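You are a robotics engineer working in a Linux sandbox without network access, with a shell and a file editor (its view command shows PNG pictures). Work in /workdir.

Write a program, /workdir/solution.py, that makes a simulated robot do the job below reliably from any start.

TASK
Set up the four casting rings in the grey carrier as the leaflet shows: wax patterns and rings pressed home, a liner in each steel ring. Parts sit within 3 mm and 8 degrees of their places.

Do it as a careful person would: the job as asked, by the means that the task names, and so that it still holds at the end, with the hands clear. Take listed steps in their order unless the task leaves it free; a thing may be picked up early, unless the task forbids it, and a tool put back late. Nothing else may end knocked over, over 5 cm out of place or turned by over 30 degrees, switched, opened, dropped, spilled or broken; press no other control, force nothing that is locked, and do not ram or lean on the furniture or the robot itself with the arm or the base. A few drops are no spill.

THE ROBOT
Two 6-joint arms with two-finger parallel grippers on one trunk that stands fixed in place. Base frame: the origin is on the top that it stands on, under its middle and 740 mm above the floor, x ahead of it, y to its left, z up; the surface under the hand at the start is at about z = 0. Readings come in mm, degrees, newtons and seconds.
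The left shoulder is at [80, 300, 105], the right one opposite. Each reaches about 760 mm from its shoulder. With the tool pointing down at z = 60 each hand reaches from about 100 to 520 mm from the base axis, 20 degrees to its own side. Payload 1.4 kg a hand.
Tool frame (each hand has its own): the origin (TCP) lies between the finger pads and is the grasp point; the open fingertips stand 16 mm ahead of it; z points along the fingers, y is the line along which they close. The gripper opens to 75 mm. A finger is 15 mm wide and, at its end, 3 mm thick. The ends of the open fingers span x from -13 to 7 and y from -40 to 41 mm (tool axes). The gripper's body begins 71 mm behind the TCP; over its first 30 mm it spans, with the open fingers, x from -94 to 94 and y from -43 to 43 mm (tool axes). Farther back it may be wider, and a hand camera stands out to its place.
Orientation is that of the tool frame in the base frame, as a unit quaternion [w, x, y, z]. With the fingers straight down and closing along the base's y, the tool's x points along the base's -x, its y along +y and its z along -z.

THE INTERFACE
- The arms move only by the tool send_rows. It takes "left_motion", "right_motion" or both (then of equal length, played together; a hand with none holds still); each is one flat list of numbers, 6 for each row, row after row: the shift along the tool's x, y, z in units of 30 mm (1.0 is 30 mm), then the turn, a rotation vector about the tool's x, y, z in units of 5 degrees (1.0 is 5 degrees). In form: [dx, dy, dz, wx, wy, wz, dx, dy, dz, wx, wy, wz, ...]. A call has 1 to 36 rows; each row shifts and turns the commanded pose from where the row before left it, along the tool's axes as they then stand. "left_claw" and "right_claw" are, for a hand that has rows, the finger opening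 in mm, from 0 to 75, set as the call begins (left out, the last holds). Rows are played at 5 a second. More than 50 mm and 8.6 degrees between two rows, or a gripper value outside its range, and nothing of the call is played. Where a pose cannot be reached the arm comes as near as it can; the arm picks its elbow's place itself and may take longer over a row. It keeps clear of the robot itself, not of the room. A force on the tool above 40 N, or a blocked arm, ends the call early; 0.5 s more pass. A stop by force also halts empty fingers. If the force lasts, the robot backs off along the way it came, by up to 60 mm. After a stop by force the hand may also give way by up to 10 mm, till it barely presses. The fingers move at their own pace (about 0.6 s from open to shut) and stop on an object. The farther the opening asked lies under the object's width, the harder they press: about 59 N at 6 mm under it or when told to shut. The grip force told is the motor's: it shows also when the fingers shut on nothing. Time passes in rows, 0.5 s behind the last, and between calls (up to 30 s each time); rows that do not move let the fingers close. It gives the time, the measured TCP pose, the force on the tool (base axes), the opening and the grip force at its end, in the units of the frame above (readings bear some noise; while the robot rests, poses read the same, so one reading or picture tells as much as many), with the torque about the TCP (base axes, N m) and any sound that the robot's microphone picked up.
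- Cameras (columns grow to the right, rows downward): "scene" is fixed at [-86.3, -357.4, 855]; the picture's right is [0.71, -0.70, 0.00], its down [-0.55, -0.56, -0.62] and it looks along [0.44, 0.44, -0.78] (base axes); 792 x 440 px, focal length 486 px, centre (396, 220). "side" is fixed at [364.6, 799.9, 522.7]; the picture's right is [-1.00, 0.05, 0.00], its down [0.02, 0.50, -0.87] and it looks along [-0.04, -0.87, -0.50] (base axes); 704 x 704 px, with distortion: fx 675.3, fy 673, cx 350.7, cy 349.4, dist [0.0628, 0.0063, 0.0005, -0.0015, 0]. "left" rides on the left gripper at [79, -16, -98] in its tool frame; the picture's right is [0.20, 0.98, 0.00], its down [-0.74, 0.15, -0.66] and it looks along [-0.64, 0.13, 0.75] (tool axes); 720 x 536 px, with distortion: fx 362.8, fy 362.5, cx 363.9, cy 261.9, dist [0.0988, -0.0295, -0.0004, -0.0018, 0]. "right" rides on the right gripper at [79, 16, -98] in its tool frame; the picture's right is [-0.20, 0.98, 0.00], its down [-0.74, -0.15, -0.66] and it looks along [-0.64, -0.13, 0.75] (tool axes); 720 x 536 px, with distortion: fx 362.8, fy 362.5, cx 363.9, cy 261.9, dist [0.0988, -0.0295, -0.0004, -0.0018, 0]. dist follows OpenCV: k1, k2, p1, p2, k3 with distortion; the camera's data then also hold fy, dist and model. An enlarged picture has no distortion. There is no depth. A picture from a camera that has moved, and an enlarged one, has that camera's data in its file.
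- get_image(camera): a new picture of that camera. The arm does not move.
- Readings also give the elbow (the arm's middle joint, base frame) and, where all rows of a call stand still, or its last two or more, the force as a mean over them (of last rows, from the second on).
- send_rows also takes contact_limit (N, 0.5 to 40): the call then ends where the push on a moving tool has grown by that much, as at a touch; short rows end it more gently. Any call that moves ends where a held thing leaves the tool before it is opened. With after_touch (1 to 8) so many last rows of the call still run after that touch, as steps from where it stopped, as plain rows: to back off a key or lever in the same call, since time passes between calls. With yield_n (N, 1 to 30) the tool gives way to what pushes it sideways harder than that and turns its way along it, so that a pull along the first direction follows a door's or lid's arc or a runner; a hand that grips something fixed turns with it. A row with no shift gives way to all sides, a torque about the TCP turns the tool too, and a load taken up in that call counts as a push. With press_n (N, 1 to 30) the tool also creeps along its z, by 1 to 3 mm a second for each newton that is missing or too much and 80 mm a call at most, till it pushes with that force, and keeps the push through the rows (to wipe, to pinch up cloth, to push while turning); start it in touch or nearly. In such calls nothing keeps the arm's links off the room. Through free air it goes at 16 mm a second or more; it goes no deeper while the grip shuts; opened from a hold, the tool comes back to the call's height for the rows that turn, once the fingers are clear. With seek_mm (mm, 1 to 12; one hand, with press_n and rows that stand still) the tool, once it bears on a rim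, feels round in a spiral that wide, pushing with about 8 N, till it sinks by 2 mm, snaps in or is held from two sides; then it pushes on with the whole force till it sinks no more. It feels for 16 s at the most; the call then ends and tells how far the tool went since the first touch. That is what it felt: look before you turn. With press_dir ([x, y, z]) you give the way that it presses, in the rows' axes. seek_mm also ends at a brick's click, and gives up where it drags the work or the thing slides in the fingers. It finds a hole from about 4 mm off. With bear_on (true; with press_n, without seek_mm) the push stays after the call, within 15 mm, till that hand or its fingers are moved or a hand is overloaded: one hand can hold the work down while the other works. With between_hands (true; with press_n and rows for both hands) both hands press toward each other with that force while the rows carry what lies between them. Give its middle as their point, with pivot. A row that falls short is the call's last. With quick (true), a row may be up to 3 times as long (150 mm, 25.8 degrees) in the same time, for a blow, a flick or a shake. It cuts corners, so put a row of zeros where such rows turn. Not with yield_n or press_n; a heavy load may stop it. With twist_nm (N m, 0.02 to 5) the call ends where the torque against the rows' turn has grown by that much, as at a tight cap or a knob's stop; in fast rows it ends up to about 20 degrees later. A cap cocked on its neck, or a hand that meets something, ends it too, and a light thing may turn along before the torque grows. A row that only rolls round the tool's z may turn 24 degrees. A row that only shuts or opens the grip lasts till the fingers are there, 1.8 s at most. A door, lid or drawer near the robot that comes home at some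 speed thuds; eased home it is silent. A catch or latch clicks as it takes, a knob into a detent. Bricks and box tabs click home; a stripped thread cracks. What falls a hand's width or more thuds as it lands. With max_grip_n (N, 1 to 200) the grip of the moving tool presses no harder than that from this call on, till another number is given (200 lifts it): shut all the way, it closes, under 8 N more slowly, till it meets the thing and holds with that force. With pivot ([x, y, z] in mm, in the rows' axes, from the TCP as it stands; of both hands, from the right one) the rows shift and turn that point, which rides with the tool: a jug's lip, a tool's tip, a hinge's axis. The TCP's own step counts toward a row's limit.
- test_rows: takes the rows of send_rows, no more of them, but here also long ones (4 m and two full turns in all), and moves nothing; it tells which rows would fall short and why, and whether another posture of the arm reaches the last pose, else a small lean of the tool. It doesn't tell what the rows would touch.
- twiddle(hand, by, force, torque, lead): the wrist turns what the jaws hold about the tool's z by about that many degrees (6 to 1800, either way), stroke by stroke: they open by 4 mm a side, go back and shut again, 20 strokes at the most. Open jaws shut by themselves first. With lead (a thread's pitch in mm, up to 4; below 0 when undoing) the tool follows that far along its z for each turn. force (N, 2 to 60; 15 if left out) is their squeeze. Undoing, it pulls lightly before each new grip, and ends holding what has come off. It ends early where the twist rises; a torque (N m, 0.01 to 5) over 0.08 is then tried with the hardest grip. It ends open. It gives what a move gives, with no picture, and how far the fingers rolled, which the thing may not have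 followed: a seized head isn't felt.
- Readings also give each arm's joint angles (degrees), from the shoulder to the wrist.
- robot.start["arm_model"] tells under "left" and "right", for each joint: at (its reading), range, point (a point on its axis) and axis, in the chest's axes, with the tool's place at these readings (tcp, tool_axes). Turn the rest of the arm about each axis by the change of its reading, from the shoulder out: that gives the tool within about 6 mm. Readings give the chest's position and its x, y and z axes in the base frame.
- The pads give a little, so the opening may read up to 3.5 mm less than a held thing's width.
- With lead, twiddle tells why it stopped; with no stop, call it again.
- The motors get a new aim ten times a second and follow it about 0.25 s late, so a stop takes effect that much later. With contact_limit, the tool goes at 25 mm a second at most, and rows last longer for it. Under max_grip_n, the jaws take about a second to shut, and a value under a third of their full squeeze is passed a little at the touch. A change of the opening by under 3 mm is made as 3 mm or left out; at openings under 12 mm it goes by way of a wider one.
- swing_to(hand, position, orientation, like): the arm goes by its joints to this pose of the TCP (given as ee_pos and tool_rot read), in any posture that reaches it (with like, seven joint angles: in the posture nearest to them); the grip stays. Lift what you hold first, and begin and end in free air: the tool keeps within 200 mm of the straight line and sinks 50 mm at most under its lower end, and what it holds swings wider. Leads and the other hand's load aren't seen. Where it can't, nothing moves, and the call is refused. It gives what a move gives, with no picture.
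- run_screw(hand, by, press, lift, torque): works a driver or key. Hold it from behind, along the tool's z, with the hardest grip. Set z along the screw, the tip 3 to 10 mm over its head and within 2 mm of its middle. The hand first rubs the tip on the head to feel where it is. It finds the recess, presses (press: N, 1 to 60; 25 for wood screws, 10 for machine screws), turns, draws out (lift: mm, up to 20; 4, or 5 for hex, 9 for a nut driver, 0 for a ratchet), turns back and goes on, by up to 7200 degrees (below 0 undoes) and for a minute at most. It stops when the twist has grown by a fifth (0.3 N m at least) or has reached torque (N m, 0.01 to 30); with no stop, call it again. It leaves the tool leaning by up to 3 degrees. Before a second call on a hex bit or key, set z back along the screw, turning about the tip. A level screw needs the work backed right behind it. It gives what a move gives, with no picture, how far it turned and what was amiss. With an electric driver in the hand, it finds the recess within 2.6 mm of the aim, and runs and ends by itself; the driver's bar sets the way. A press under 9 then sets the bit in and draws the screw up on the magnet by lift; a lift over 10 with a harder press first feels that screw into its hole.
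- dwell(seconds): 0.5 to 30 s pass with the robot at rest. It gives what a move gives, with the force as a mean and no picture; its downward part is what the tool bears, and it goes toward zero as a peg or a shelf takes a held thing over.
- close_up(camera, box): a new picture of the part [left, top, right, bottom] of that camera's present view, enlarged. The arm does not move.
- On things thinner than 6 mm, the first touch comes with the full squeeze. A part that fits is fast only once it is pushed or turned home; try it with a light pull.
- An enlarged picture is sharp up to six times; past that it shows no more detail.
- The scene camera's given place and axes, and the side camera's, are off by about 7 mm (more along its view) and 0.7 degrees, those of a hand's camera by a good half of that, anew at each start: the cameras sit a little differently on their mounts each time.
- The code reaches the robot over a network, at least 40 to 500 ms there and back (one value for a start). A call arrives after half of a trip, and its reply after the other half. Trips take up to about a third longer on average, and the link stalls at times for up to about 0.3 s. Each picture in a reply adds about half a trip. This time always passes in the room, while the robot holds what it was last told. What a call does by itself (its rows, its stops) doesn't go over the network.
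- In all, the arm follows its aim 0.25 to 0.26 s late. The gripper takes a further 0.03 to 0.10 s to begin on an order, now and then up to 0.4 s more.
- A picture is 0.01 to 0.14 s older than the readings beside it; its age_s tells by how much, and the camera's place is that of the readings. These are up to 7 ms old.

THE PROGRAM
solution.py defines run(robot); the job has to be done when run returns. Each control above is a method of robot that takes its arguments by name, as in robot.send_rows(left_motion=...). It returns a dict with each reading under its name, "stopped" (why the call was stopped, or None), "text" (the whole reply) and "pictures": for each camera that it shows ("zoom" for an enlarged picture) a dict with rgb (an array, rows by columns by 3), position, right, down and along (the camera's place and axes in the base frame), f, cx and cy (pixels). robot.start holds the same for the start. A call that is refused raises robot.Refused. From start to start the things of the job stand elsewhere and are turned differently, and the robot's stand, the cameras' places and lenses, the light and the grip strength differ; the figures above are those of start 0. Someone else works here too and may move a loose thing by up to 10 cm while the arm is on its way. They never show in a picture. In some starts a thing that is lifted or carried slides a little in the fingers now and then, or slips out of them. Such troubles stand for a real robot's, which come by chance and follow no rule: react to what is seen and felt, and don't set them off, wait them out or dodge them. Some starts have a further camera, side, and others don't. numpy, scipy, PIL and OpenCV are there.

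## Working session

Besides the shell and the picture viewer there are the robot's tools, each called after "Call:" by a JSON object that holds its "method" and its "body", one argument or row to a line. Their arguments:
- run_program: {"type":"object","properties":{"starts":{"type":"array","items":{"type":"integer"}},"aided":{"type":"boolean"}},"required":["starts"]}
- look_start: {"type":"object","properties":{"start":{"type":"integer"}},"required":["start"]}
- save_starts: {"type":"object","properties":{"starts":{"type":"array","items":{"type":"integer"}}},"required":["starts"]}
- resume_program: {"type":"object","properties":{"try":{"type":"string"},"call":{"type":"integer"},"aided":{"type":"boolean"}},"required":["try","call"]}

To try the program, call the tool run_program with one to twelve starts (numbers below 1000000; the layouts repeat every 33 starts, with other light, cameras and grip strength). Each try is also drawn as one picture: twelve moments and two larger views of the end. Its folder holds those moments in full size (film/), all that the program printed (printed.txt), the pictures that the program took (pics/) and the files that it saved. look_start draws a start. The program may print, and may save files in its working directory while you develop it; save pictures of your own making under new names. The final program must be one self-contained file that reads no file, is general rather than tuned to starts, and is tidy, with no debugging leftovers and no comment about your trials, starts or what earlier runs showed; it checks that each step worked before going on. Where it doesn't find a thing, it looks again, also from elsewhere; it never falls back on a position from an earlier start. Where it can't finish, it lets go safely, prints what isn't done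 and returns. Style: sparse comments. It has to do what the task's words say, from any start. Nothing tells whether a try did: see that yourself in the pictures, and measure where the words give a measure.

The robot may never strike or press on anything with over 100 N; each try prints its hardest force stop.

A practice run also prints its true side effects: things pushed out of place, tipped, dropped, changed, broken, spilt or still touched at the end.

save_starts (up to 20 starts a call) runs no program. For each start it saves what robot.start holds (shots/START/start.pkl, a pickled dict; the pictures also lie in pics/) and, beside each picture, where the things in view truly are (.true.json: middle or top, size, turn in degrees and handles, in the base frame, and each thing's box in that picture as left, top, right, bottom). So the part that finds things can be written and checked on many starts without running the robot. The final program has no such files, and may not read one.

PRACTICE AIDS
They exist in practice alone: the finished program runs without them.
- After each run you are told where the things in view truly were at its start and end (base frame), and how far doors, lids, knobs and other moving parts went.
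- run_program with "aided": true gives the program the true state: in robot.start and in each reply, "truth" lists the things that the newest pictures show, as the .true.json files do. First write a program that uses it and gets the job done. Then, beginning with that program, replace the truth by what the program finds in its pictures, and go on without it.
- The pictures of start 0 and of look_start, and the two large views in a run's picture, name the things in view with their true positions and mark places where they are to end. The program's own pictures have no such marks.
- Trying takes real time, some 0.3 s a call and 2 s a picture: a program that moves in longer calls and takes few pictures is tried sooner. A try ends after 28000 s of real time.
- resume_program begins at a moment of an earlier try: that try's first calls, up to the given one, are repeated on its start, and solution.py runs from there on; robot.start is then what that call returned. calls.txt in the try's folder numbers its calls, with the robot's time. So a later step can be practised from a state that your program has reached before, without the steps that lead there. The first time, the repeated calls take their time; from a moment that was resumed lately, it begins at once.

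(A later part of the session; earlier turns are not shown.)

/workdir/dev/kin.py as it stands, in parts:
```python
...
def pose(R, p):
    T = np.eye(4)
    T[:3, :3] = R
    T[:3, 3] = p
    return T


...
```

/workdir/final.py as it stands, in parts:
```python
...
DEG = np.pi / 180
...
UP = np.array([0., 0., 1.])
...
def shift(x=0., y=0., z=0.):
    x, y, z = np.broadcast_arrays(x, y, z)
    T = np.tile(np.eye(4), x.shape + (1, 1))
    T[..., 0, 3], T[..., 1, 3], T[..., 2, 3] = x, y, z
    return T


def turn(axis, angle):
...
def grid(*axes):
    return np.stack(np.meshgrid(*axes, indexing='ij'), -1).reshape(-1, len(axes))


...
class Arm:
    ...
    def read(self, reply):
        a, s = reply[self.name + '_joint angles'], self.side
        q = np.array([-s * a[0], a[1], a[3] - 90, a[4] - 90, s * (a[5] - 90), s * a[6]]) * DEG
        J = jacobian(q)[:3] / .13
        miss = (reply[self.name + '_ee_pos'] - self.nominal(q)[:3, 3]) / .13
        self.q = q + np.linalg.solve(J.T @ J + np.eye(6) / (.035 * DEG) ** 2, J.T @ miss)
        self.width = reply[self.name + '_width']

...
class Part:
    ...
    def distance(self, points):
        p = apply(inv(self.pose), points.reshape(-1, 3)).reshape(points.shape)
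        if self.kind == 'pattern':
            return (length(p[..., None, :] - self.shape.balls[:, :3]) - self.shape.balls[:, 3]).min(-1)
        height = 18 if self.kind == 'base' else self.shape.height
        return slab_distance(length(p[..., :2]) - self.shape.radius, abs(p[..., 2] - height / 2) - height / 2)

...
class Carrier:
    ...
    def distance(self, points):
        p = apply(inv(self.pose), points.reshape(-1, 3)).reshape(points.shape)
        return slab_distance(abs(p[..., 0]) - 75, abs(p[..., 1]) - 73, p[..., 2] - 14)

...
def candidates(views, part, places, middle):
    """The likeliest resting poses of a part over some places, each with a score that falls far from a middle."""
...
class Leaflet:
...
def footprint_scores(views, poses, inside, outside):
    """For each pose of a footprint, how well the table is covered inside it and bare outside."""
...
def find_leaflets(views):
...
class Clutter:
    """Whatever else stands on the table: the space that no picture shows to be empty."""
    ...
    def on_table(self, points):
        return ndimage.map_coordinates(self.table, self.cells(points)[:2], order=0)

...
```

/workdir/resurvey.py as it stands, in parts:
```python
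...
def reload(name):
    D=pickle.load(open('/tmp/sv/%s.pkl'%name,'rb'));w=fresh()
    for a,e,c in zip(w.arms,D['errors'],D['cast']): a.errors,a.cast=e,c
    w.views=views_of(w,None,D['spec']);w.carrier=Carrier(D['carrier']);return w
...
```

Call:
{"method": "run_program", "body": {
  "starts": [5037,6060,6068,6045,6070,6044]
}}

```text
start 5037: the program ran to its end; ended at 1813 s after 1061 calls; force stops 0; side effects: none; picture: runs/051_start5037/film.png
truly, at the start (base frame, mm): ring carrier middle [303.0, 67.0, 7.0], turned -174.0 degrees; red sprue base middle [67.0, 110.0, 11.0], turned -146.0 degrees; small ring liner middle [176.0, 50.0, 25.0], turned 167.0 degrees; green sprue base middle [369.0, 315.0, 11.0], turned 11.0 degrees; yellow sprue base middle [186.0, 292.0, 11.0], turned 145.0 degrees; blue sprue base middle [326.0, 222.0, 11.0], turned -82.0 degrees; large ring liner middle [426.0, -253.0, 25.0], turned -117.0 degrees; red wax pattern middle [247.0, -108.0, 4.0], turned 113.0 degrees; small steel ring middle [345.0, -98.0, 17.0], turned -70.0 degrees; green wax pattern middle [559.0, 308.0, 4.0], turned 14.0 degrees; green silicone ring middle [441.0, -151.0, 20.0], turned 148.0 degrees; yellow wax pattern middle [202.0, 148.0, 6.0], turned -39.0 degrees; yellow silicone ring middle [28.0, -94.0, 27.0], turned -13.0 degrees; blue wax pattern middle [465.0, 282.0, 7.0], turned -145.0 degrees; large steel ring middle [247.0, -210.0, 27.0], turned -35.0 degrees; green post middle [442.0, -338.0, 53.0], turned -90.0 degrees
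truly, at the end (base frame, mm): ring carrier middle [303.0, 67.0, 7.0], turned -174.0 degrees; small ring liner middle [335.0, 108.0, 39.0], turned -171.0 degrees; green sprue base middle [262.0, 100.0, 19.0], turned -78.0 degrees; yellow sprue base middle [344.0, 37.0, 19.0], turned -44.0 degrees; blue sprue base middle [269.0, 29.0, 19.0], turned 54.0 degrees; large ring liner middle [269.0, 29.0, 39.0], turned -76.0 degrees; small steel ring middle [335.0, 108.0, 41.0], turned 85.0 degrees; green wax pattern middle [262.0, 100.0, 38.0], turned -15.0 degrees; green silicone ring middle [262.0, 100.0, 41.0], turned 88.0 degrees; yellow wax pattern middle [344.0, 35.0, 38.0], turned -40.0 degrees; yellow silicone ring middle [344.0, 37.0, 41.0], turned -51.0 degrees; blue wax pattern middle [269.0, 29.0, 38.0], turned 73.0 degrees; large steel ring middle [269.0, 29.0, 41.0], turned -103.0 degrees; black mounting plate middle [249.0, -450.0, 6.0], turned -90.0 degrees; yellow lower model middle [253.0, -350.0, 12.0], turned -90.0 degrees; green upper model middle [343.0, -445.0, 14.0], turned -90.0 degrees

start 6060: the program ran to its end; ended at 2335 s after 1232 calls; force stops 0; side effects: none; picture: runs/051_start6060/film.png
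truly, at the start (base frame, mm): ring carrier middle [303.0, 67.0, 7.0], turned -174.0 degrees; red sprue base middle [67.0, 110.0, 11.0], turned -146.0 degrees; small ring liner middle [176.0, 50.0, 25.0], turned 167.0 degrees; green sprue base middle [369.0, 315.0, 11.0], turned 11.0 degrees; yellow sprue base middle [186.0, 292.0, 11.0], turned 145.0 degrees; blue sprue base middle [326.0, 222.0, 11.0], turned -82.0 degrees; large ring liner middle [426.0, -253.0, 25.0], turned -117.0 degrees; red wax pattern middle [247.0, -108.0, 4.0], turned 113.0 degrees; small steel ring middle [345.0, -98.0, 17.0], turned -70.0 degrees; green wax pattern middle [559.0, 308.0, 4.0], turned 14.0 degrees; green silicone ring middle [441.0, -151.0, 20.0], turned 148.0 degrees; yellow wax pattern middle [202.0, 148.0, 6.0], turned -39.0 degrees; yellow silicone ring middle [28.0, -94.0, 27.0], turned -13.0 degrees; blue wax pattern middle [465.0, 282.0, 7.0], turned -145.0 degrees; large steel ring middle [247.0, -210.0, 27.0], turned -35.0 degrees; green post middle [442.0, -338.0, 53.0], turned -90.0 degrees
truly, at the end (base frame, mm): ring carrier middle [303.0, 67.0, 7.0], turned -174.0 degrees; red sprue base middle [336.0, 107.0, 19.0], turned -47.0 degrees; small ring liner middle [336.0, 107.0, 39.0], turned 141.0 degrees; green sprue base middle [262.0, 100.0, 19.0], turned 121.0 degrees; yellow sprue base middle [343.0, 37.0, 19.0], turned -46.0 degrees; blue sprue base middle [269.0, 31.0, 19.0], turned -176.0 degrees; large ring liner middle [269.0, 30.0, 39.0], turned 65.0 degrees; red wax pattern middle [336.0, 107.0, 38.0], turned -63.0 degrees; small steel ring middle [336.0, 107.0, 41.0], turned 92.0 degrees; green wax pattern middle [262.0, 100.0, 38.0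], turned -9.0 degrees; green silicone ring middle [262.0, 100.0, 41.0], turned 118.0 degrees; yellow wax pattern middle [344.0, 36.0, 38.0], turned -36.0 degrees; yellow silicone ring middle [343.0, 37.0, 41.0], turned -57.0 degrees; blue wax pattern middle [269.0, 31.0, 38.0], turned 64.0 degrees; large steel ring middle [269.0, 31.0, 41.0], turned 32.0 degrees; black mounting plate middle [249.0, -450.0, 6.0], turned -90.0 degrees

start 6068: the program ran to its end; ended at 3176 s after 1599 calls; force stops 1, the hardest at 48 N; side effects: none; picture: runs/051_start6068/film.png
truly, at the start (base frame, mm): ring carrier middle [249.0, 10.0, 7.0], turned -90.0 degrees; red sprue base middle [271.0, 196.0, 11.0], turned -27.0 degrees; small ring liner middle [100.0, 61.0, 25.0], turned -46.0 degrees; green sprue base middle [423.0, 312.0, 11.0], turned -175.0 degrees; yellow sprue base middle [261.0, 286.0, 11.0], turned -135.0 degrees; blue sprue base middle [111.0, 163.0, 11.0], turned -135.0 degrees; large ring liner middle [470.0, -288.0, 25.0], turned -142.0 degrees; small steel ring middle [155.0, -273.0, 17.0], turned -84.0 degrees; green wax pattern middle [411.0, 40.0, 4.0], turned 129.0 degrees; green silicone ring middle [160.0, -133.0, 20.0], turned -53.0 degrees; yellow wax pattern middle [343.0, 30.0, 6.0], turned 164.0 degrees; yellow silicone ring middle [263.0, -230.0, 27.0], turned -159.0 degrees; blue wax pattern middle [269.0, -145.0, 7.0], turned 154.0 degrees; large steel ring middle [389.0, -117.0, 27.0], turned 17.0 degrees; green post middle [392.0, -338.0, 53.0], turned -90.0 degrees; red post middle [392.0, -390.0, 53.0], turned -90.0 degrees
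truly, at the end (base frame, mm): ring carrier middle [249.0, 10.0, 7.0], turned -90.0 degrees; red sprue base middle [213.0, 47.0, 19.0], turned -53.0 degrees; green sprue base middle [213.0, -28.0, 19.0], turned 106.0 degrees; yellow sprue base middle [283.0, 46.0, 19.0], turned 86.0 degrees; blue sprue base middle [283.0, -27.0, 19.0], turned -61.0 degrees; large ring liner middle [283.0, -27.0, 39.0], turned -71.0 degrees; small steel ring middle [213.0, 47.0, 41.0], turned 113.0 degrees; green wax pattern middle [214.0, -28.0, 38.0], turned 21.0 degrees; green silicone ring middle [213.0, -28.0, 41.0], turned 53.0 degrees; yellow wax pattern middle [282.0, 45.0, 38.0], turned -114.0 degrees; yellow silicone ring middle [283.0, 46.0, 41.0], turned -67.0 degrees; blue wax pattern middle [283.0, -27.0, 38.0], turned 69.0 degrees; large steel ring middle [283.0, -27.0, 41.0], turned -36.0 degrees; black mounting plate middle [199.0, -450.0, 6.0], turned -90.0 degrees; green upper model middle [293.0, -445.0, 14.0], turned -90.0 degrees; yellow lower model middle [203.0, -350.0, 12.0], turned -90.0 degrees

start 6045: the program ran to its end; ended at 1856 s after 1114 calls; force stops 0; side effects: none; picture: runs/051_start6045/film.png
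truly, at the start (base frame, mm): ring carrier middle [295.0, 39.0, 7.0], turned -95.0 degrees; red sprue base middle [367.0, 306.0, 11.0], turned -7.0 degrees; small ring liner middle [171.0, -82.0, 25.0], turned 147.0 degrees; green sprue base middle [508.0, 306.0, 11.0], turned -168.0 degrees; yellow sprue base middle [76.0, 151.0, 11.0], turned 8.0 degrees; blue sprue base middle [317.0, 206.0, 11.0], turned 60.0 degrees; large ring liner middle [457.0, -256.0, 25.0], turned -103.0 degrees; red wax pattern middle [491.0, 160.0, 4.0], turned 1.0 degrees; small steel ring middle [324.0, -159.0, 17.0], turned 74.0 degrees; green wax pattern middle [171.0, 260.0, 4.0], turned 34.0 degrees; green silicone ring middle [432.0, 38.0, 20.0], turned -102.0 degrees; yellow wax pattern middle [426.0, -122.0, 6.0], turned -49.0 degrees; yellow silicone ring middle [328.0, -274.0, 27.0], turned 85.0 degrees; blue wax pattern middle [171.0, 74.0, 7.0], turned 172.0 degrees; large steel ring middle [183.0, -234.0, 27.0], turned -7.0 degrees; green post middle [442.0, -338.0, 53.0], turned -90.0 degrees
truly, at the end (base frame, mm): ring carrier middle [298.0, 42.0, 7.0], turned -93.0 degrees; red sprue base middle [264.0, 81.0, 19.0], turned 69.0 degrees; small ring liner middle [263.0, 81.0, 39.0], turned -159.0 degrees; green sprue base middle [259.0, 7.0, 19.0], turned 108.0 degrees; yellow sprue base middle [333.0, 76.0, 19.0], turned 98.0 degrees; blue sprue base middle [329.0, 3.0, 19.0], turned -34.0 degrees; large ring liner middle [329.0, 3.0, 39.0], turned -105.0 degrees; red wax pattern middle [264.0, 81.0, 38.0], turned 60.0 degrees; small steel ring middle [264.0, 81.0, 41.0], turned 54.0 degrees; green wax pattern middle [259.0, 8.0, 38.0], turned 34.0 degrees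; green silicone ring middle [259.0, 7.0, 41.0], turned 102.0 degrees; yellow wax pattern middle [332.0, 75.0, 38.0], turned -114.0 degrees; yellow silicone ring middle [333.0, 76.0, 41.0], turned 90.0 degrees; blue wax pattern middle [329.0, 3.0, 38.0], turned 158.0 degrees; large steel ring middle [329.0, 3.0, 41.0], turned -72.0 degrees; black mounting plate middle [249.0, -450.0, 6.0], turned -90.0 degrees

start 6070: the program ran to its end; ended at 5582 s after 2195 calls; force stops 0; side effects: none; picture: runs/051_start6070/film.png
truly, at the start (base frame, mm): ring carrier middle [248.0, 28.0, 7.0], turned -91.0 degrees; red sprue base middle [252.0, 227.0, 11.0], turned 16.0 degrees; small ring liner middle [241.0, -217.0, 25.0], turned 171.0 degrees; green sprue base middle [94.0, 125.0, 11.0], turned 135.0 degrees; yellow sprue base middle [437.0, 25.0, 11.0], turned 154.0 degrees; blue sprue base middle [336.0, 253.0, 11.0], turned -9.0 degrees; large ring liner middle [492.0, -230.0, 25.0], turned 139.0 degrees; red wax pattern middle [389.0, 248.0, 4.0], turned 51.0 degrees; small steel ring middle [150.0, -222.0, 17.0], turned 171.0 degrees; green wax pattern middle [489.0, 290.0, 4.0], turned -126.0 degrees; green silicone ring middle [341.0, 166.0, 20.0], turned 151.0 degrees; yellow wax pattern middle [161.0, 225.0, 6.0], turned 96.0 degrees; yellow silicone ring middle [305.0, -142.0, 27.0], turned -10.0 degrees; blue wax pattern middle [460.0, 256.0, 7.0], turned 78.0 degrees; large steel ring middle [435.0, -64.0, 27.0], turned -25.0 degrees; green post middle [442.0, -338.0, 53.0], turned -90.0 degrees
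truly, at the end (base frame, mm): ring carrier middle [248.0, 28.0, 7.0], turned -91.0 degrees; red sprue base middle [213.0, 66.0, 19.0], turned 5.0 degrees; small ring liner middle [213.0, 66.0, 39.0], turned -106.0 degrees; green sprue base middle [211.0, -7.0, 19.0], turned 102.0 degrees; yellow sprue base middle [283.0, 65.0, 19.0], turned -54.0 degrees; blue sprue base middle [280.0, -10.0, 19.0], turned -9.0 degrees; large ring liner middle [492.0, -230.0, 25.0], turned 139.0 degrees; red wax pattern middle [213.0, 66.0, 38.0], turned 87.0 degrees; small steel ring middle [213.0, 66.0, 41.0], turned 77.0 degrees; green wax pattern middle [212.0, -7.0, 38.0], turned -41.0 degrees; green silicone ring middle [211.0, -7.0, 41.0], turned 104.0 degrees; yellow wax pattern middle [282.0, 64.0, 38.0], turned -106.0 degrees; yellow silicone ring middle [283.0, 65.0, 41.0], turned 4.0 degrees; blue wax pattern middle [280.0, -10.0, 39.0], turned -10.0 degrees; large steel ring middle [280.0, -10.0, 42.0], turned -59.0 degrees; black mounting plate middle [249.0, -450.0, 6.0], turned -90.0 degrees
Not done: the large ring liner (the grip missed it).

start 6044: the program ran to its end; ended at 2072 s after 1206 calls; force stops 0; side effects: none; picture: runs/051_start6044/film.png
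truly, at the start (base frame, mm): ring carrier middle [276.0, 19.0, 7.0], turned -89.0 degrees; red sprue base middle [379.0, 331.0, 11.0], turned -153.0 degrees; small ring liner middle [422.0, -3.0, 25.0], turned -76.0 degrees; green sprue base middle [146.0, 233.0, 11.0], turned 78.0 degrees; yellow sprue base middle [273.0, 158.0, 11.0], turned 23.0 degrees; blue sprue base middle [138.0, 28.0, 11.0], turned -112.0 degrees; large ring liner middle [432.0, -139.0, 25.0], turned -165.0 degrees; red wax pattern middle [540.0, 325.0, 4.0], turned 41.0 degrees; small steel ring middle [310.0, -115.0, 17.0], turned 146.0 degrees; green wax pattern middle [353.0, 163.0, 4.0], turned -157.0 degrees; green silicone ring middle [142.0, -216.0, 20.0], turned 16.0 degrees; yellow wax pattern middle [343.0, 226.0, 6.0], turned -120.0 degrees; yellow silicone ring middle [349.0, -225.0, 27.0], turned -26.0 degrees; blue wax pattern middle [485.0, 54.0, 7.0], turned -103.0 degrees; large steel ring middle [199.0, -130.0, 27.0], turned -51.0 degrees; green post middle [442.0, -338.0, 53.0], turned -90.0 degrees
truly, at the end (base frame, mm): ring carrier middle [276.0, 19.0, 7.0], turned -89.0 degrees; red sprue base middle [239.0, 56.0, 19.0], turned -180.0 degrees; small ring liner middle [239.0, 56.0, 39.0], turned -145.0 degrees; green sprue base middle [240.0, -18.0, 19.0], turned 145.0 degrees; yellow sprue base middle [309.0, 57.0, 19.0], turned 70.0 degrees; blue sprue base middle [310.0, -17.0, 19.0], turned 141.0 degrees; large ring liner middle [311.0, -17.0, 39.0], turned -100.0 degrees; red wax pattern middle [239.0, 56.0, 38.0], turned 64.0 degrees; small steel ring middle [239.0, 56.0, 41.0], turned 172.0 degrees; green wax pattern middle [240.0, -17.0, 38.0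], turned 104.0 degrees; green silicone ring middle [240.0, -18.0, 41.0], turned -116.0 degrees; yellow wax pattern middle [308.0, 56.0, 38.0], turned -106.0 degrees; yellow silicone ring middle [309.0, 57.0, 41.0], turned 27.0 degrees; blue wax pattern middle [310.0, -17.0, 38.0], turned -29.0 degrees; large steel ring middle [310.0, -17.0, 41.0], turned -9.0 degrees; black mounting plate middle [249.0, -450.0, 6.0], turned -90.0 degrees
```

```bash
cd /workdir; for d in runs/051_*; do echo $d $(stat -c %y $d/solution.py | cut -c12-19) $(stat -c %y $d/film.png | cut -c12-19) $(ls $d/pics/*.png | wc -l); done; cat sheet.py; sed -n '/^class Job/,$p' src/f_job.py | sed -n '/def pick/,/def [a-z_]*(self, arm/p' | head -80
```

```text
runs/051_start5037 09:37:45 00:00:00 250
runs/051_start6044 09:37:44 00:00:00 265
runs/051_start6045 09:37:45 00:00:00 249
runs/051_start6060 09:37:53 00:00:00 283
runs/051_start6068 09:37:46 00:00:00 353
runs/051_start6070 09:37:53 00:00:00 524
import sys,glob,cv2,numpy as np
d=glob.glob('/workdir/runs/%s*'%sys.argv[1])[0]
F=sorted(glob.glob(d+'/pics/*_zoom.png'),key=lambda f:int(f.split('/')[-1].split('_')[0]))
C=[int(l.split()[0]) for l in open(d+'/calls.txt') if 'close_up' in l]
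w=int(sys.argv[2]);idx=list(eval(sys.argv[3],dict(C=C,n=len(F),at=lambda c:int(np.searchsorted(C,c)))))
ims=[]
for k in idx:
    if not -len(F)<=k<len(F): continue
    im=cv2.resize(cv2.imread(F[k]),(w,w*3//4));im=(255*(im/255)**.75).astype(np.uint8)
    cv2.putText(im,'%d c%d'%(k,C[k]),(3,14),0,.45,(255,255,255),1);ims.append(im)
c=1400//w;ims+=[0*ims[0]]*(-len(ims)%c)
cv2.imwrite('/workdir/m1.png',np.vstack([np.hstack(ims[i:i+c]) for i in range(0,len(ims),c)]))
    def pick(self, part, plan):
        arm, grip = plan.arm, plan.grip
        part.pose, part.snapped, part.presses = plan.tool @ plan.hold, False, 0
        arm.subject.tried.append(plan.tool)
        self.park(arm.partner)
        self.travel(arm, arm.joints_for(shift(z=55) @ plan.tool), grip.opening)
        view = self.look(arm, part.centre, 32 if part.kind == 'pattern' else 52)
        pose, score = search([view], part.shape, part.pose, shift(*part.centre), [2, 2, .7, .01, .01, .03],
                             self.loose([part]), 2.)
        show('pregrasp', [view], part, pose, score)
        if score < .36:
            raise Setback('it has moved')
        tool = shift(*(apply(pose, part.middle) - part.centre) * [1, 1, part.kind != 'pattern']) @ plan.tool
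        part.pose = pose
        arm.line_up(tool, PAD, 7, 1.)
        rest = arm.lower(PAD, apply(tool, PAD)[2])
        note('grasp miss', untwist(inv(tool) @ arm.tool) * [1, 1, 1, 57, 57, 57], rest)
        part.fumbles += 1
        if rest > 5:
            self.in_doubt |= rest > 15
            raise Setback('the fingers met something')
        arm.grip(0, 2 if part.soft else 14 if part.kind == 'pattern' else 30)
        arm.play([arm.aim], hold=2)
        note('width', arm.width, grip.girth)
        if not (1 - part.give) * grip.girth < arm.width < grip.girth + 2.5:
            raise Setback('the grip missed it')
        arm.held, arm.in_hand, arm.taken_at, part.fumbles = part, inv(arm.tool) @ part.pose, arm.tool, 0
        arm.in_hand[1, 3] -= apply(arm.in_hand, grip.height * UP)[1]
        arm.rise(55)
        if part.kind != 'pattern':
            view = self.look(arm, apply(arm.tool @ arm.in_hand, part.middle), 45)
            self.in_fingers(arm, [view], arm.tool, np.array([2, 1, 2, .03, .06, .03]))

    def in_fingers(self, arm, views, tool, spread):
```

View /workdir/runs/051_start6070/film.png

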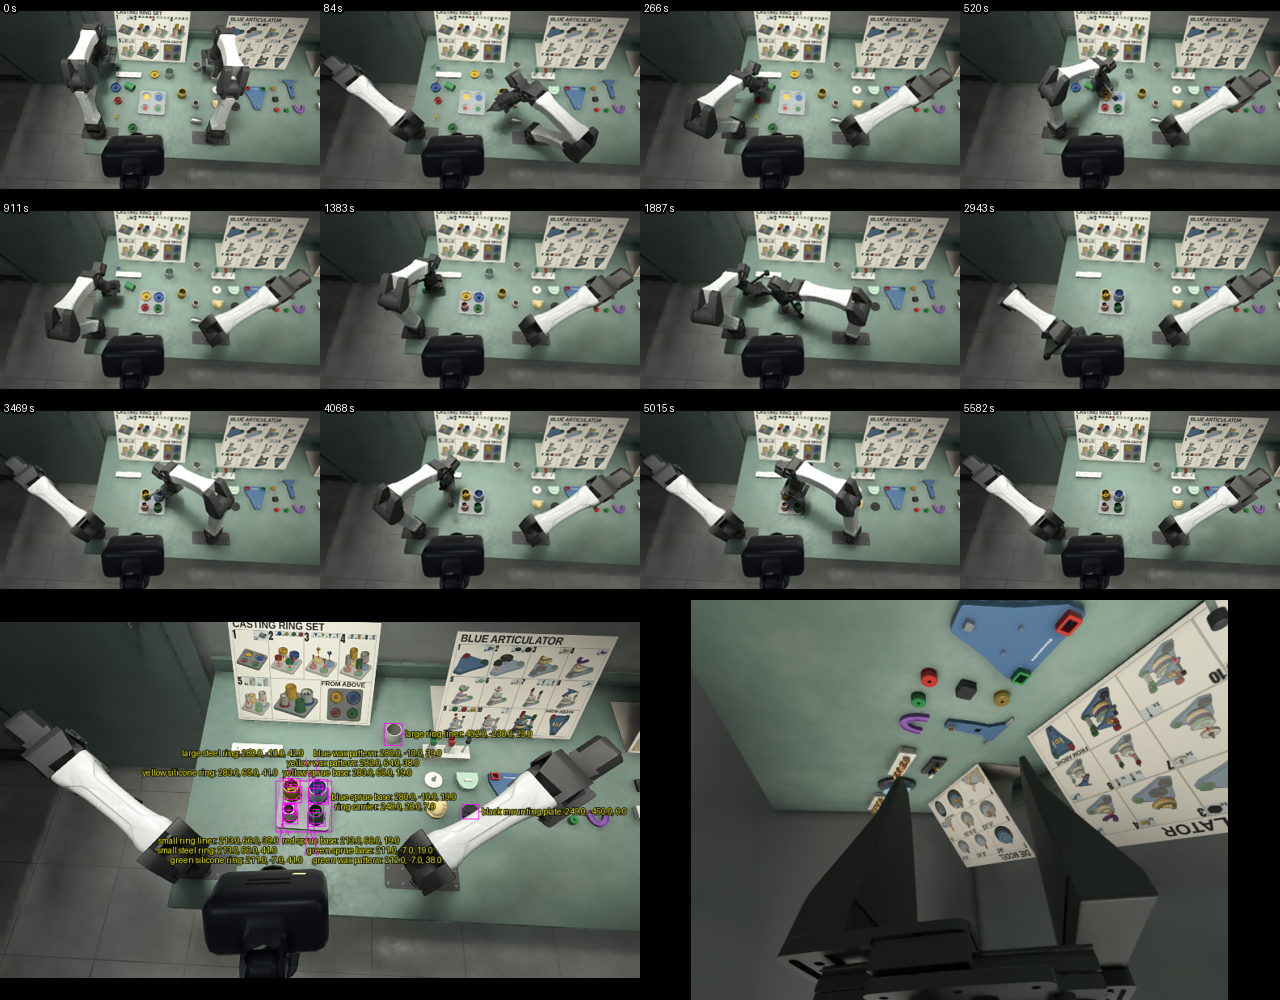

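View /workdir/runs/051_start6068/film.png

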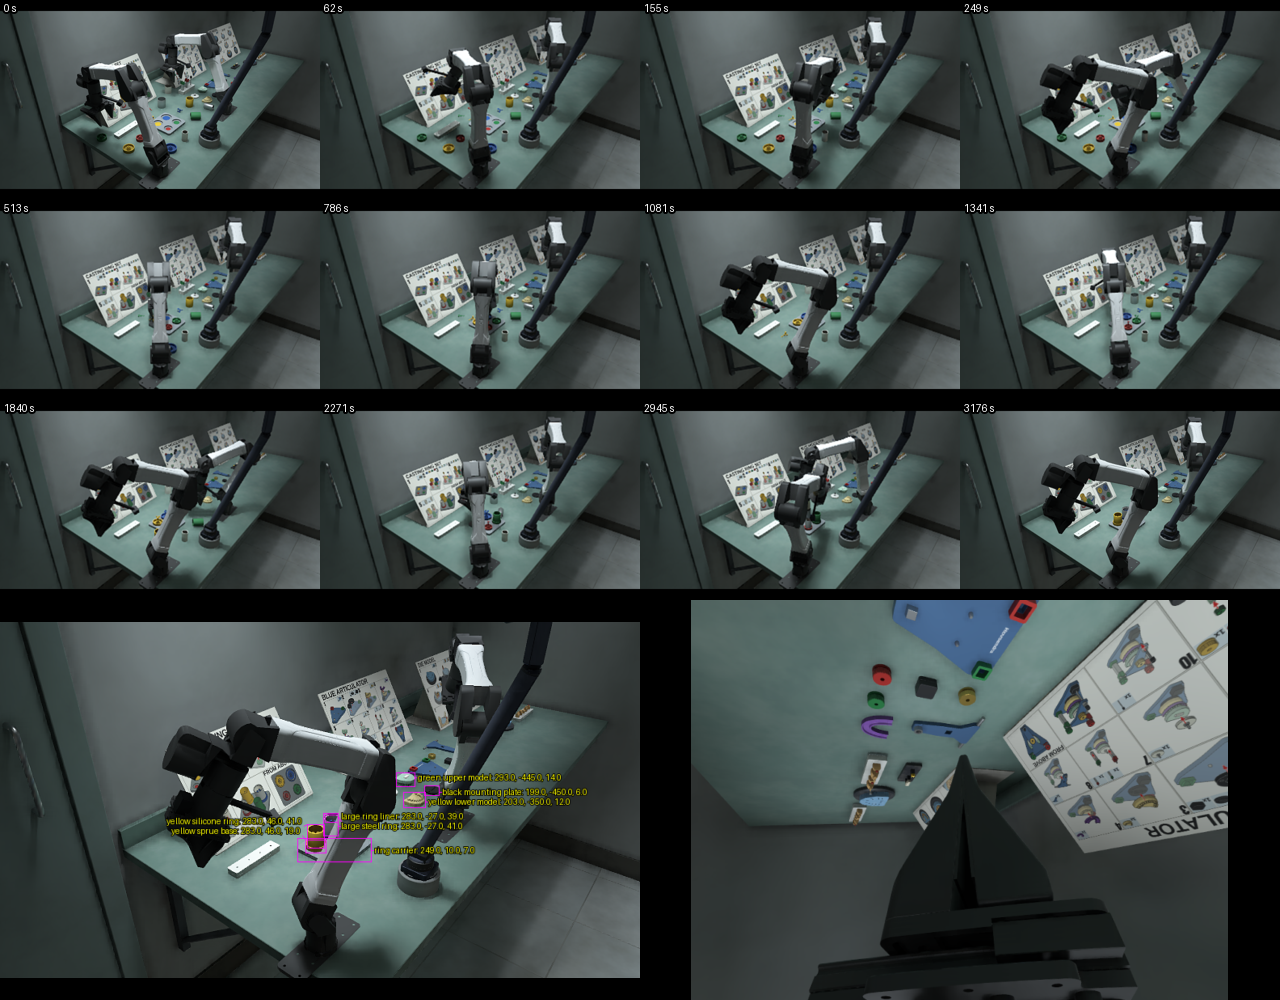

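```bash
cd /workdir; d=runs/051_start6070; awk '$2>2500 && !a{print "2500s",$1;a=1} $2>2943 && !b{print "2943s",$1;b=1} $2>3469 && !c{print "3469s",$1;c=1}' $d/calls.txt; python3 sheet.py 051_start6070 140 "range(290,400)"; cp m1.png m2.png; python3 sheet.py 051_start6068 280 "range(n-30,n)"; sed -n '/    def leads/,/    def is_possible/p' src/f_job.py; sed -n '247,263p' src/f_job.py; sed -n '/    def work/,$p' src/f_job.py
```

```text
2500s 1327
2943s 1465
3469s 1606
    def leads(self, part):
        """Yields poses near which a loose part may be: as known, by a new look over the table, then in the pockets."""
        for again in (False, True):
            if again:
                part.pose = None
                self.remap()
            if part.pose is not None:
                yield part.pose
            while part.guesses:
                yield part.guesses.pop(0)
        for pocket in sorted(POCKETS, key=lambda pocket: pocket != part.pocket):
            yield self.carrier.pose @ shift(*POCKETS[pocket], SEAT[part.kind])

    def is_possible(self, views, part, rivals):
        if found[0][0] < (.7 if part.kind == 'base' else .55):
            resting = candidates(views, part, point * [1, 1, 0] + grid(*[np.arange(-60, 61, 3.)] * 2, [0]), point)
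            starts = [(.04, T) for _, T in sorted(resting, key=lambda pair: -pair[0])[:2]]
            starts += [(.04 if part.kind == 'pattern' else .1, T) for T in anywhere(views, part, point)]
            if part.kind == 'base':
                starts += [(.1, T @ shift(z=17) @ turn(X, np.pi)) for _, T in starts]
            for doubt, part.pose in starts:
                for _ in range(2):
                    part.pose, score = measure(views, part, part.pose, others + [self.carrier])
                show('around', views, part, part.pose, score, doubt, part.centre, lean(part.pose) / DEG, part.underside)
                if self.is_possible(views, part, rivals + [p for p in others if not p.placed]):
                    found.append((score - doubt, part.pose, views))
        return max(found, key=lambda entry: entry[0])

    def locate(self, part):
        """Finds and measures a loose part and its close neighbours. The more often it has failed, the longer it looks."""
        score, pose, views = 0, None, None
    def work(self):
        for part in iter(self.next_part, None):
            try:
                checkpoint(self, part)
                self.install(part)
            except FAILURES as reason:
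                note('SETBACK', part.name, reason)
                part.trouble, part.tries = str(reason), part.tries + 1
                self.free_hands()
            if any(arm.held for arm in self.arms):
                raise Setback('a part cannot be put down')


def run(robot):
    job = Job(robot)
    try:
        job.map_table()
        job.work()
    except FAILURES as reason:
        print('Stopped early:', reason)
    job.free_hands()
    for part in job.parts:
        if not part.done:
            print(f'Not done: the {part.name} ({part.trouble}).')
```

View /workdir/m2.png

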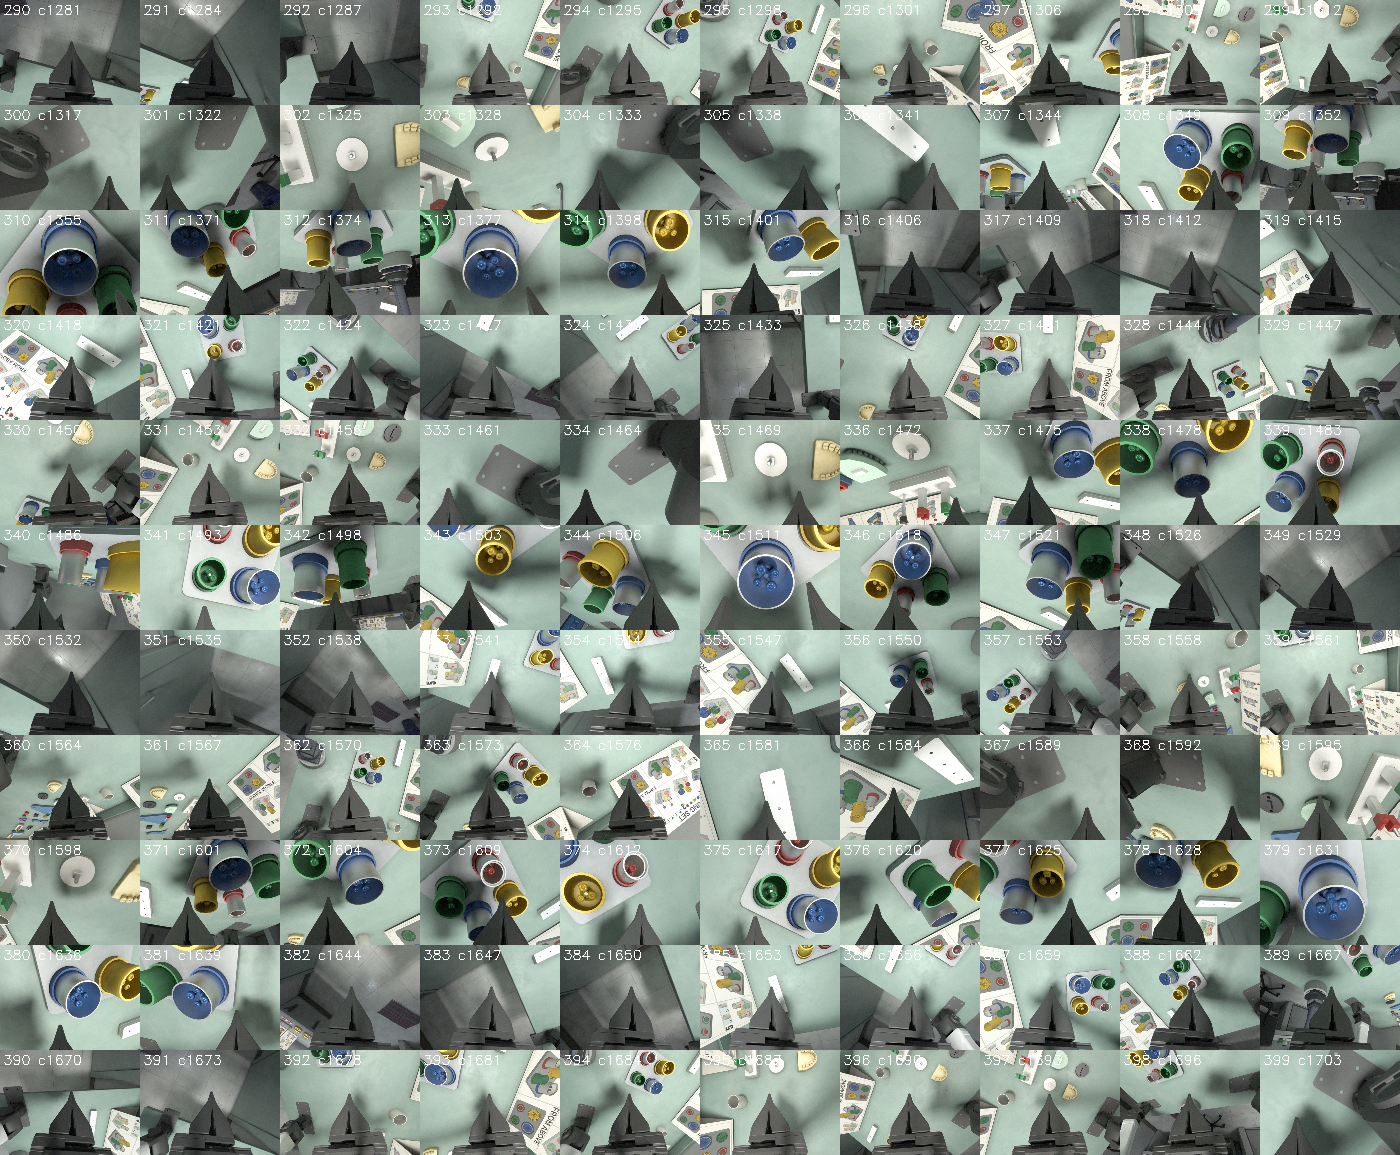

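View /workdir/m1.png

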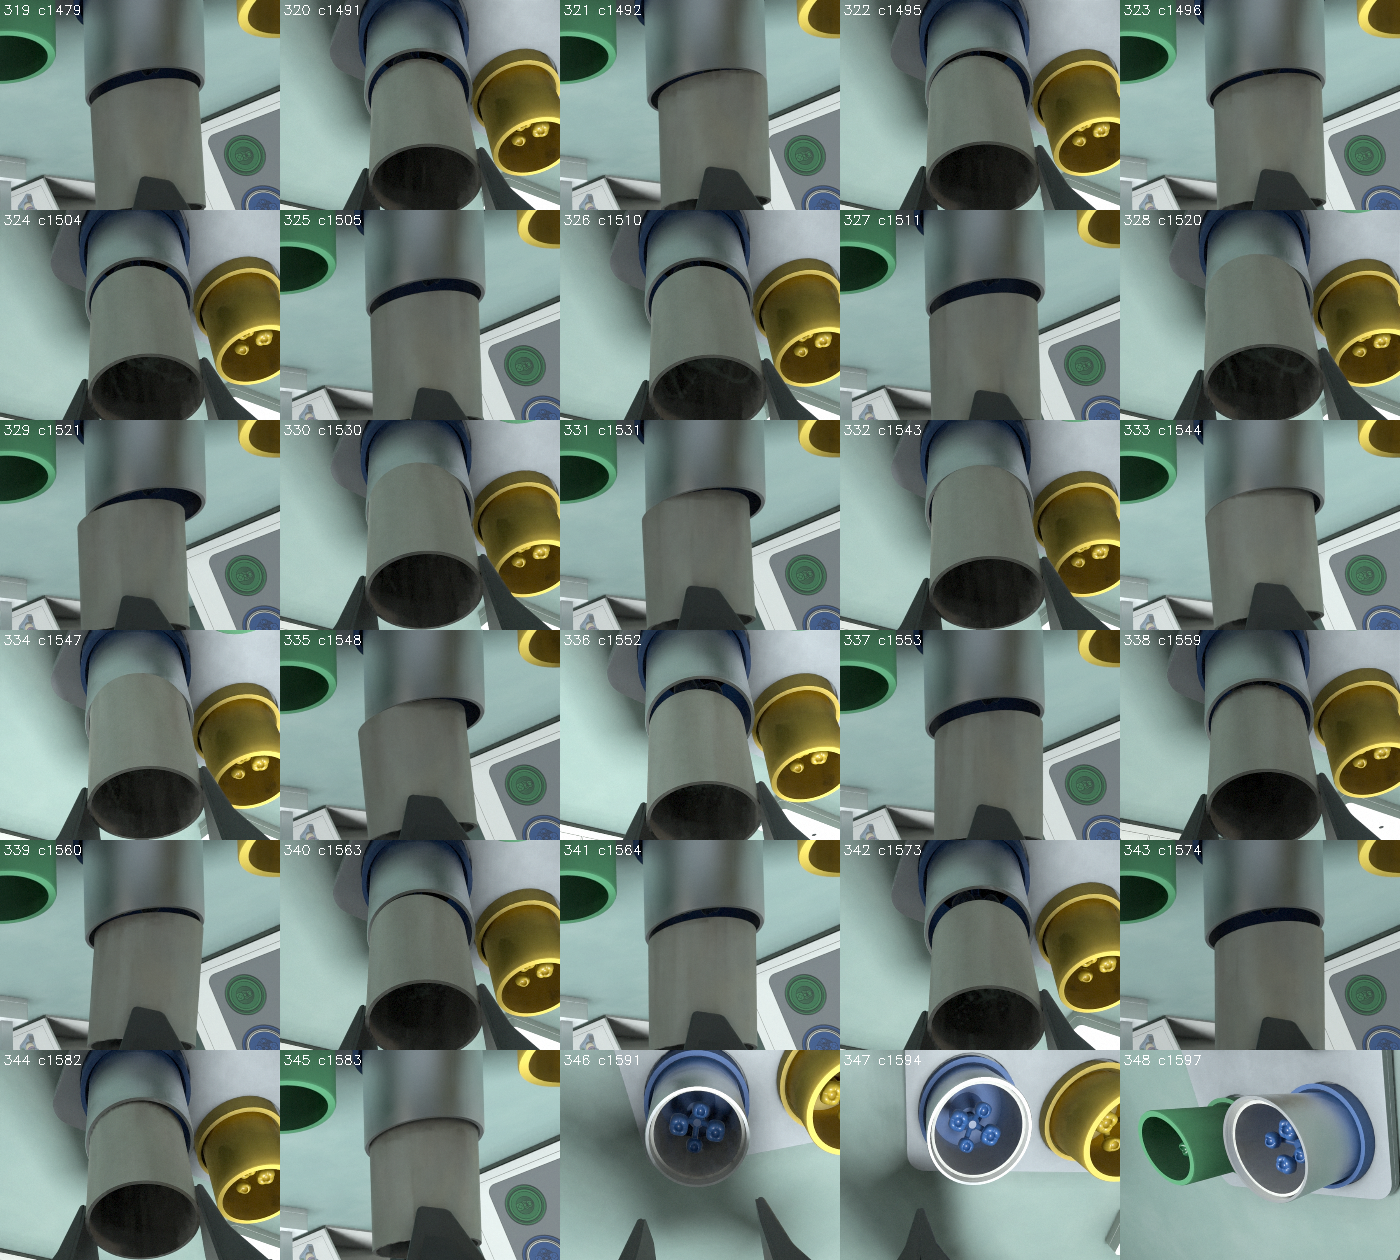

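```bash
cd /workdir; (python3 sheet.py 051_start6068 175 "range(n-110,n-46)" &) ; timeout 100 python3 resurvey.py 051_start6070; cat > t53.py <<'E'
exec(open('/workdir/resurvey.py').read().split("if __name__")[0])
w=reload('051_start6070');L=find_leaflets(w.views);P=np.array([[492,-230,0.]])
print([(l.pose[:2,3],round(np.arctan2(l.pose[1,0],l.pose[0,0])/DEG),l.distance(P+10*UP)) for l in L])
c=Clutter(w.views);print('on table',c.on_table(P),c.on_table(grid(np.arange(470,520,10),np.arange(-250,-200,10),[0.])).reshape(5,5))
near=P+grid(*[np.arange(-30,31,3.)]*2,[0])
print([(round(s,2),T[:2,3]) for s,T in candidates(w.views,w.parts[-1],near,w.carrier.pose[:3,3])])
E
timeout 100 python3 t53.py
```

```text
051_start6070 39 25 1.0 [248.1   29.15]
[(array([543.,  48.]), 0, array([81.25])), (array([ 522., -572.]), -1, array([133.39]))]
on table [ True] [[ True  True  True  True  True]
 [ True  True  True  True  True]
 [ True  True  True  True  True]
 [ True  True  True  True  True]
 [ True  True  True  True  True]]
[(np.float64(0.68), array([ 495.13, -227.08])), (np.float64(0.19), array([ 480.12, -247.56]))]
```

View /workdir/m1.png

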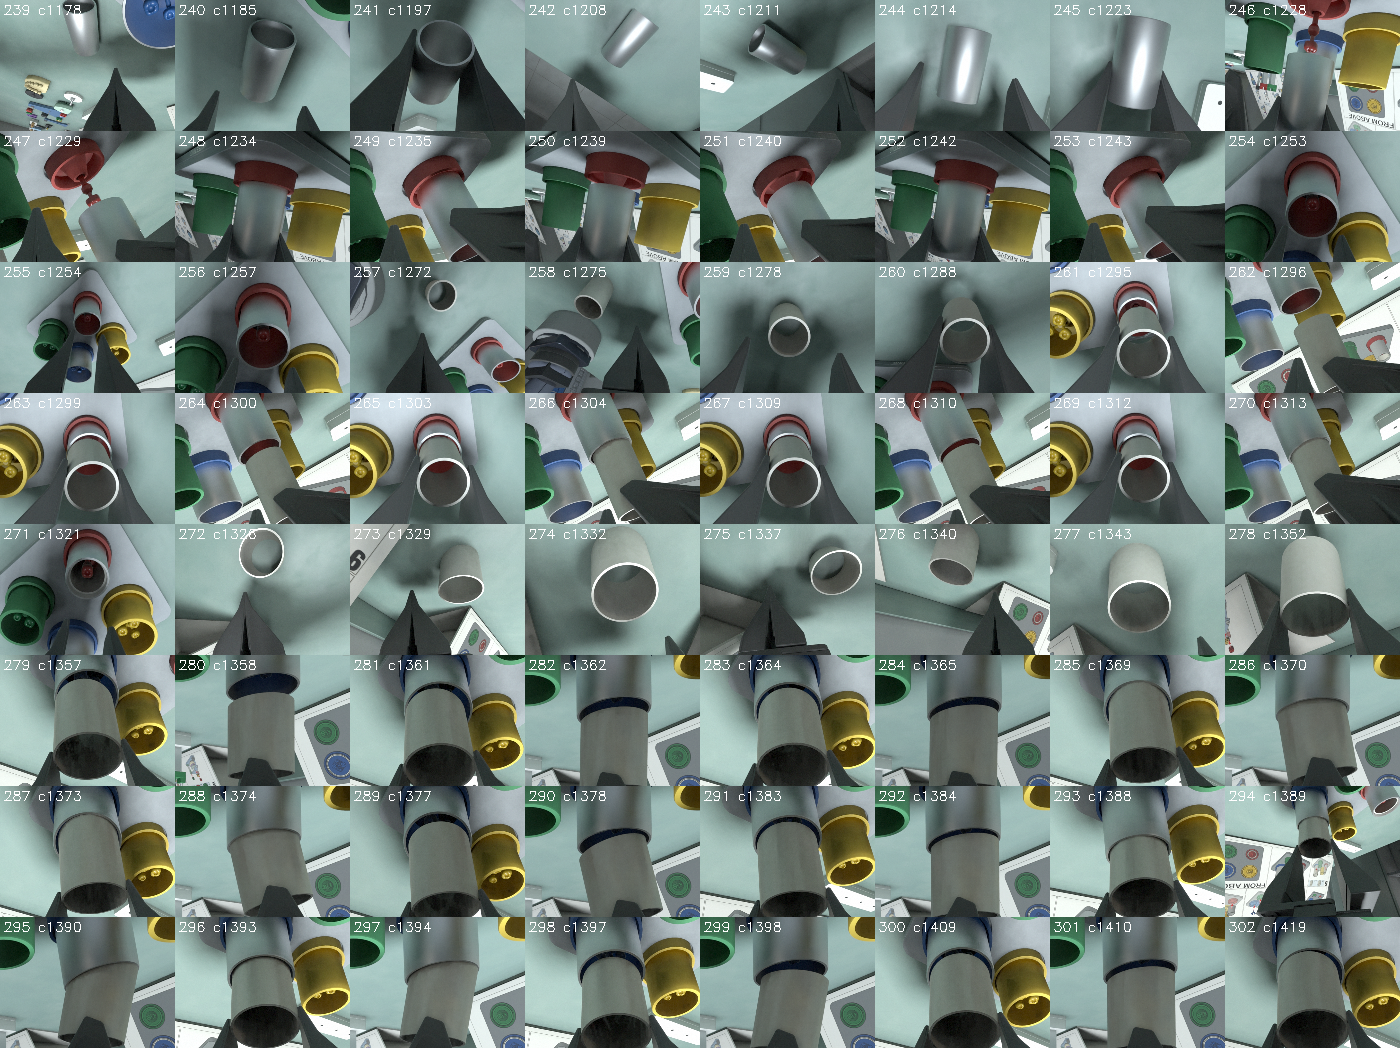

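```bash
cd /workdir; (python3 sheet.py 051_start6070 175 "range(250,290)" &) ; cat > t54.py <<'E'
exec(open('/workdir/resurvey.py').read().split("if __name__")[0])
def go(name):
    w=reload(name);half=Leaflet.WIDTH/2
    inside=np.vstack([grid([3,30],np.linspace(3-half,half-3,12),[0]),grid([10,20,40,60,80],[3-half,half-3],[0])])
    outside=np.vstack([grid([-3,-8],np.linspace(-half,half,12),[0]),grid([10,20,40],[-3-half,half+3],[0])])
    x,y,yaw=grid(np.arange(420,620,3),np.arange(-700,750,4),np.arange(-15,16)*DEG).T
    s=footprint_scores(w.views,shift(x,y)@turn(Z,yaw),inside,outside);out=[]
    for lo,hi in ((-700,-560),(-560,-500),(-500,-440),(-440,-370),(-370,-100),(-100,20),(20,100),(100,400)):
        k=np.argmax(np.where((y>=lo)&(y<hi),s,-99));out.append((int(x[k]),int(y[k]),round(yaw[k]/DEG),round(float(s[k]),1)))
    return name,out
with mp.Pool(2) as P:
    for r in P.imap(go,['051_start6070','041_start64']): print(*r)
E
timeout 100 python3 t54.py
```

```text
051_start6070 [(522, -572, -1, 19.5), (423, -532, -1, 18.9), (426, -444, -1, 17.5), (426, -428, 1, 18.7), (540, -168, 0, 26.0), (543, 16, 0, 39.7), (543, 48, 0, 51.3), (543, 104, 0, 37.0)]
041_start64 [(504, -584, -3, 17.9), (426, -536, 2, 19.4), (423, -448, 2, 18.0), (420, -424, -2, 19.0), (540, -104, 0, 28.3), (540, 12, 0, 42.1), (540, 48, 0, 52.6), (540, 104, 0, 40.3)]
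```

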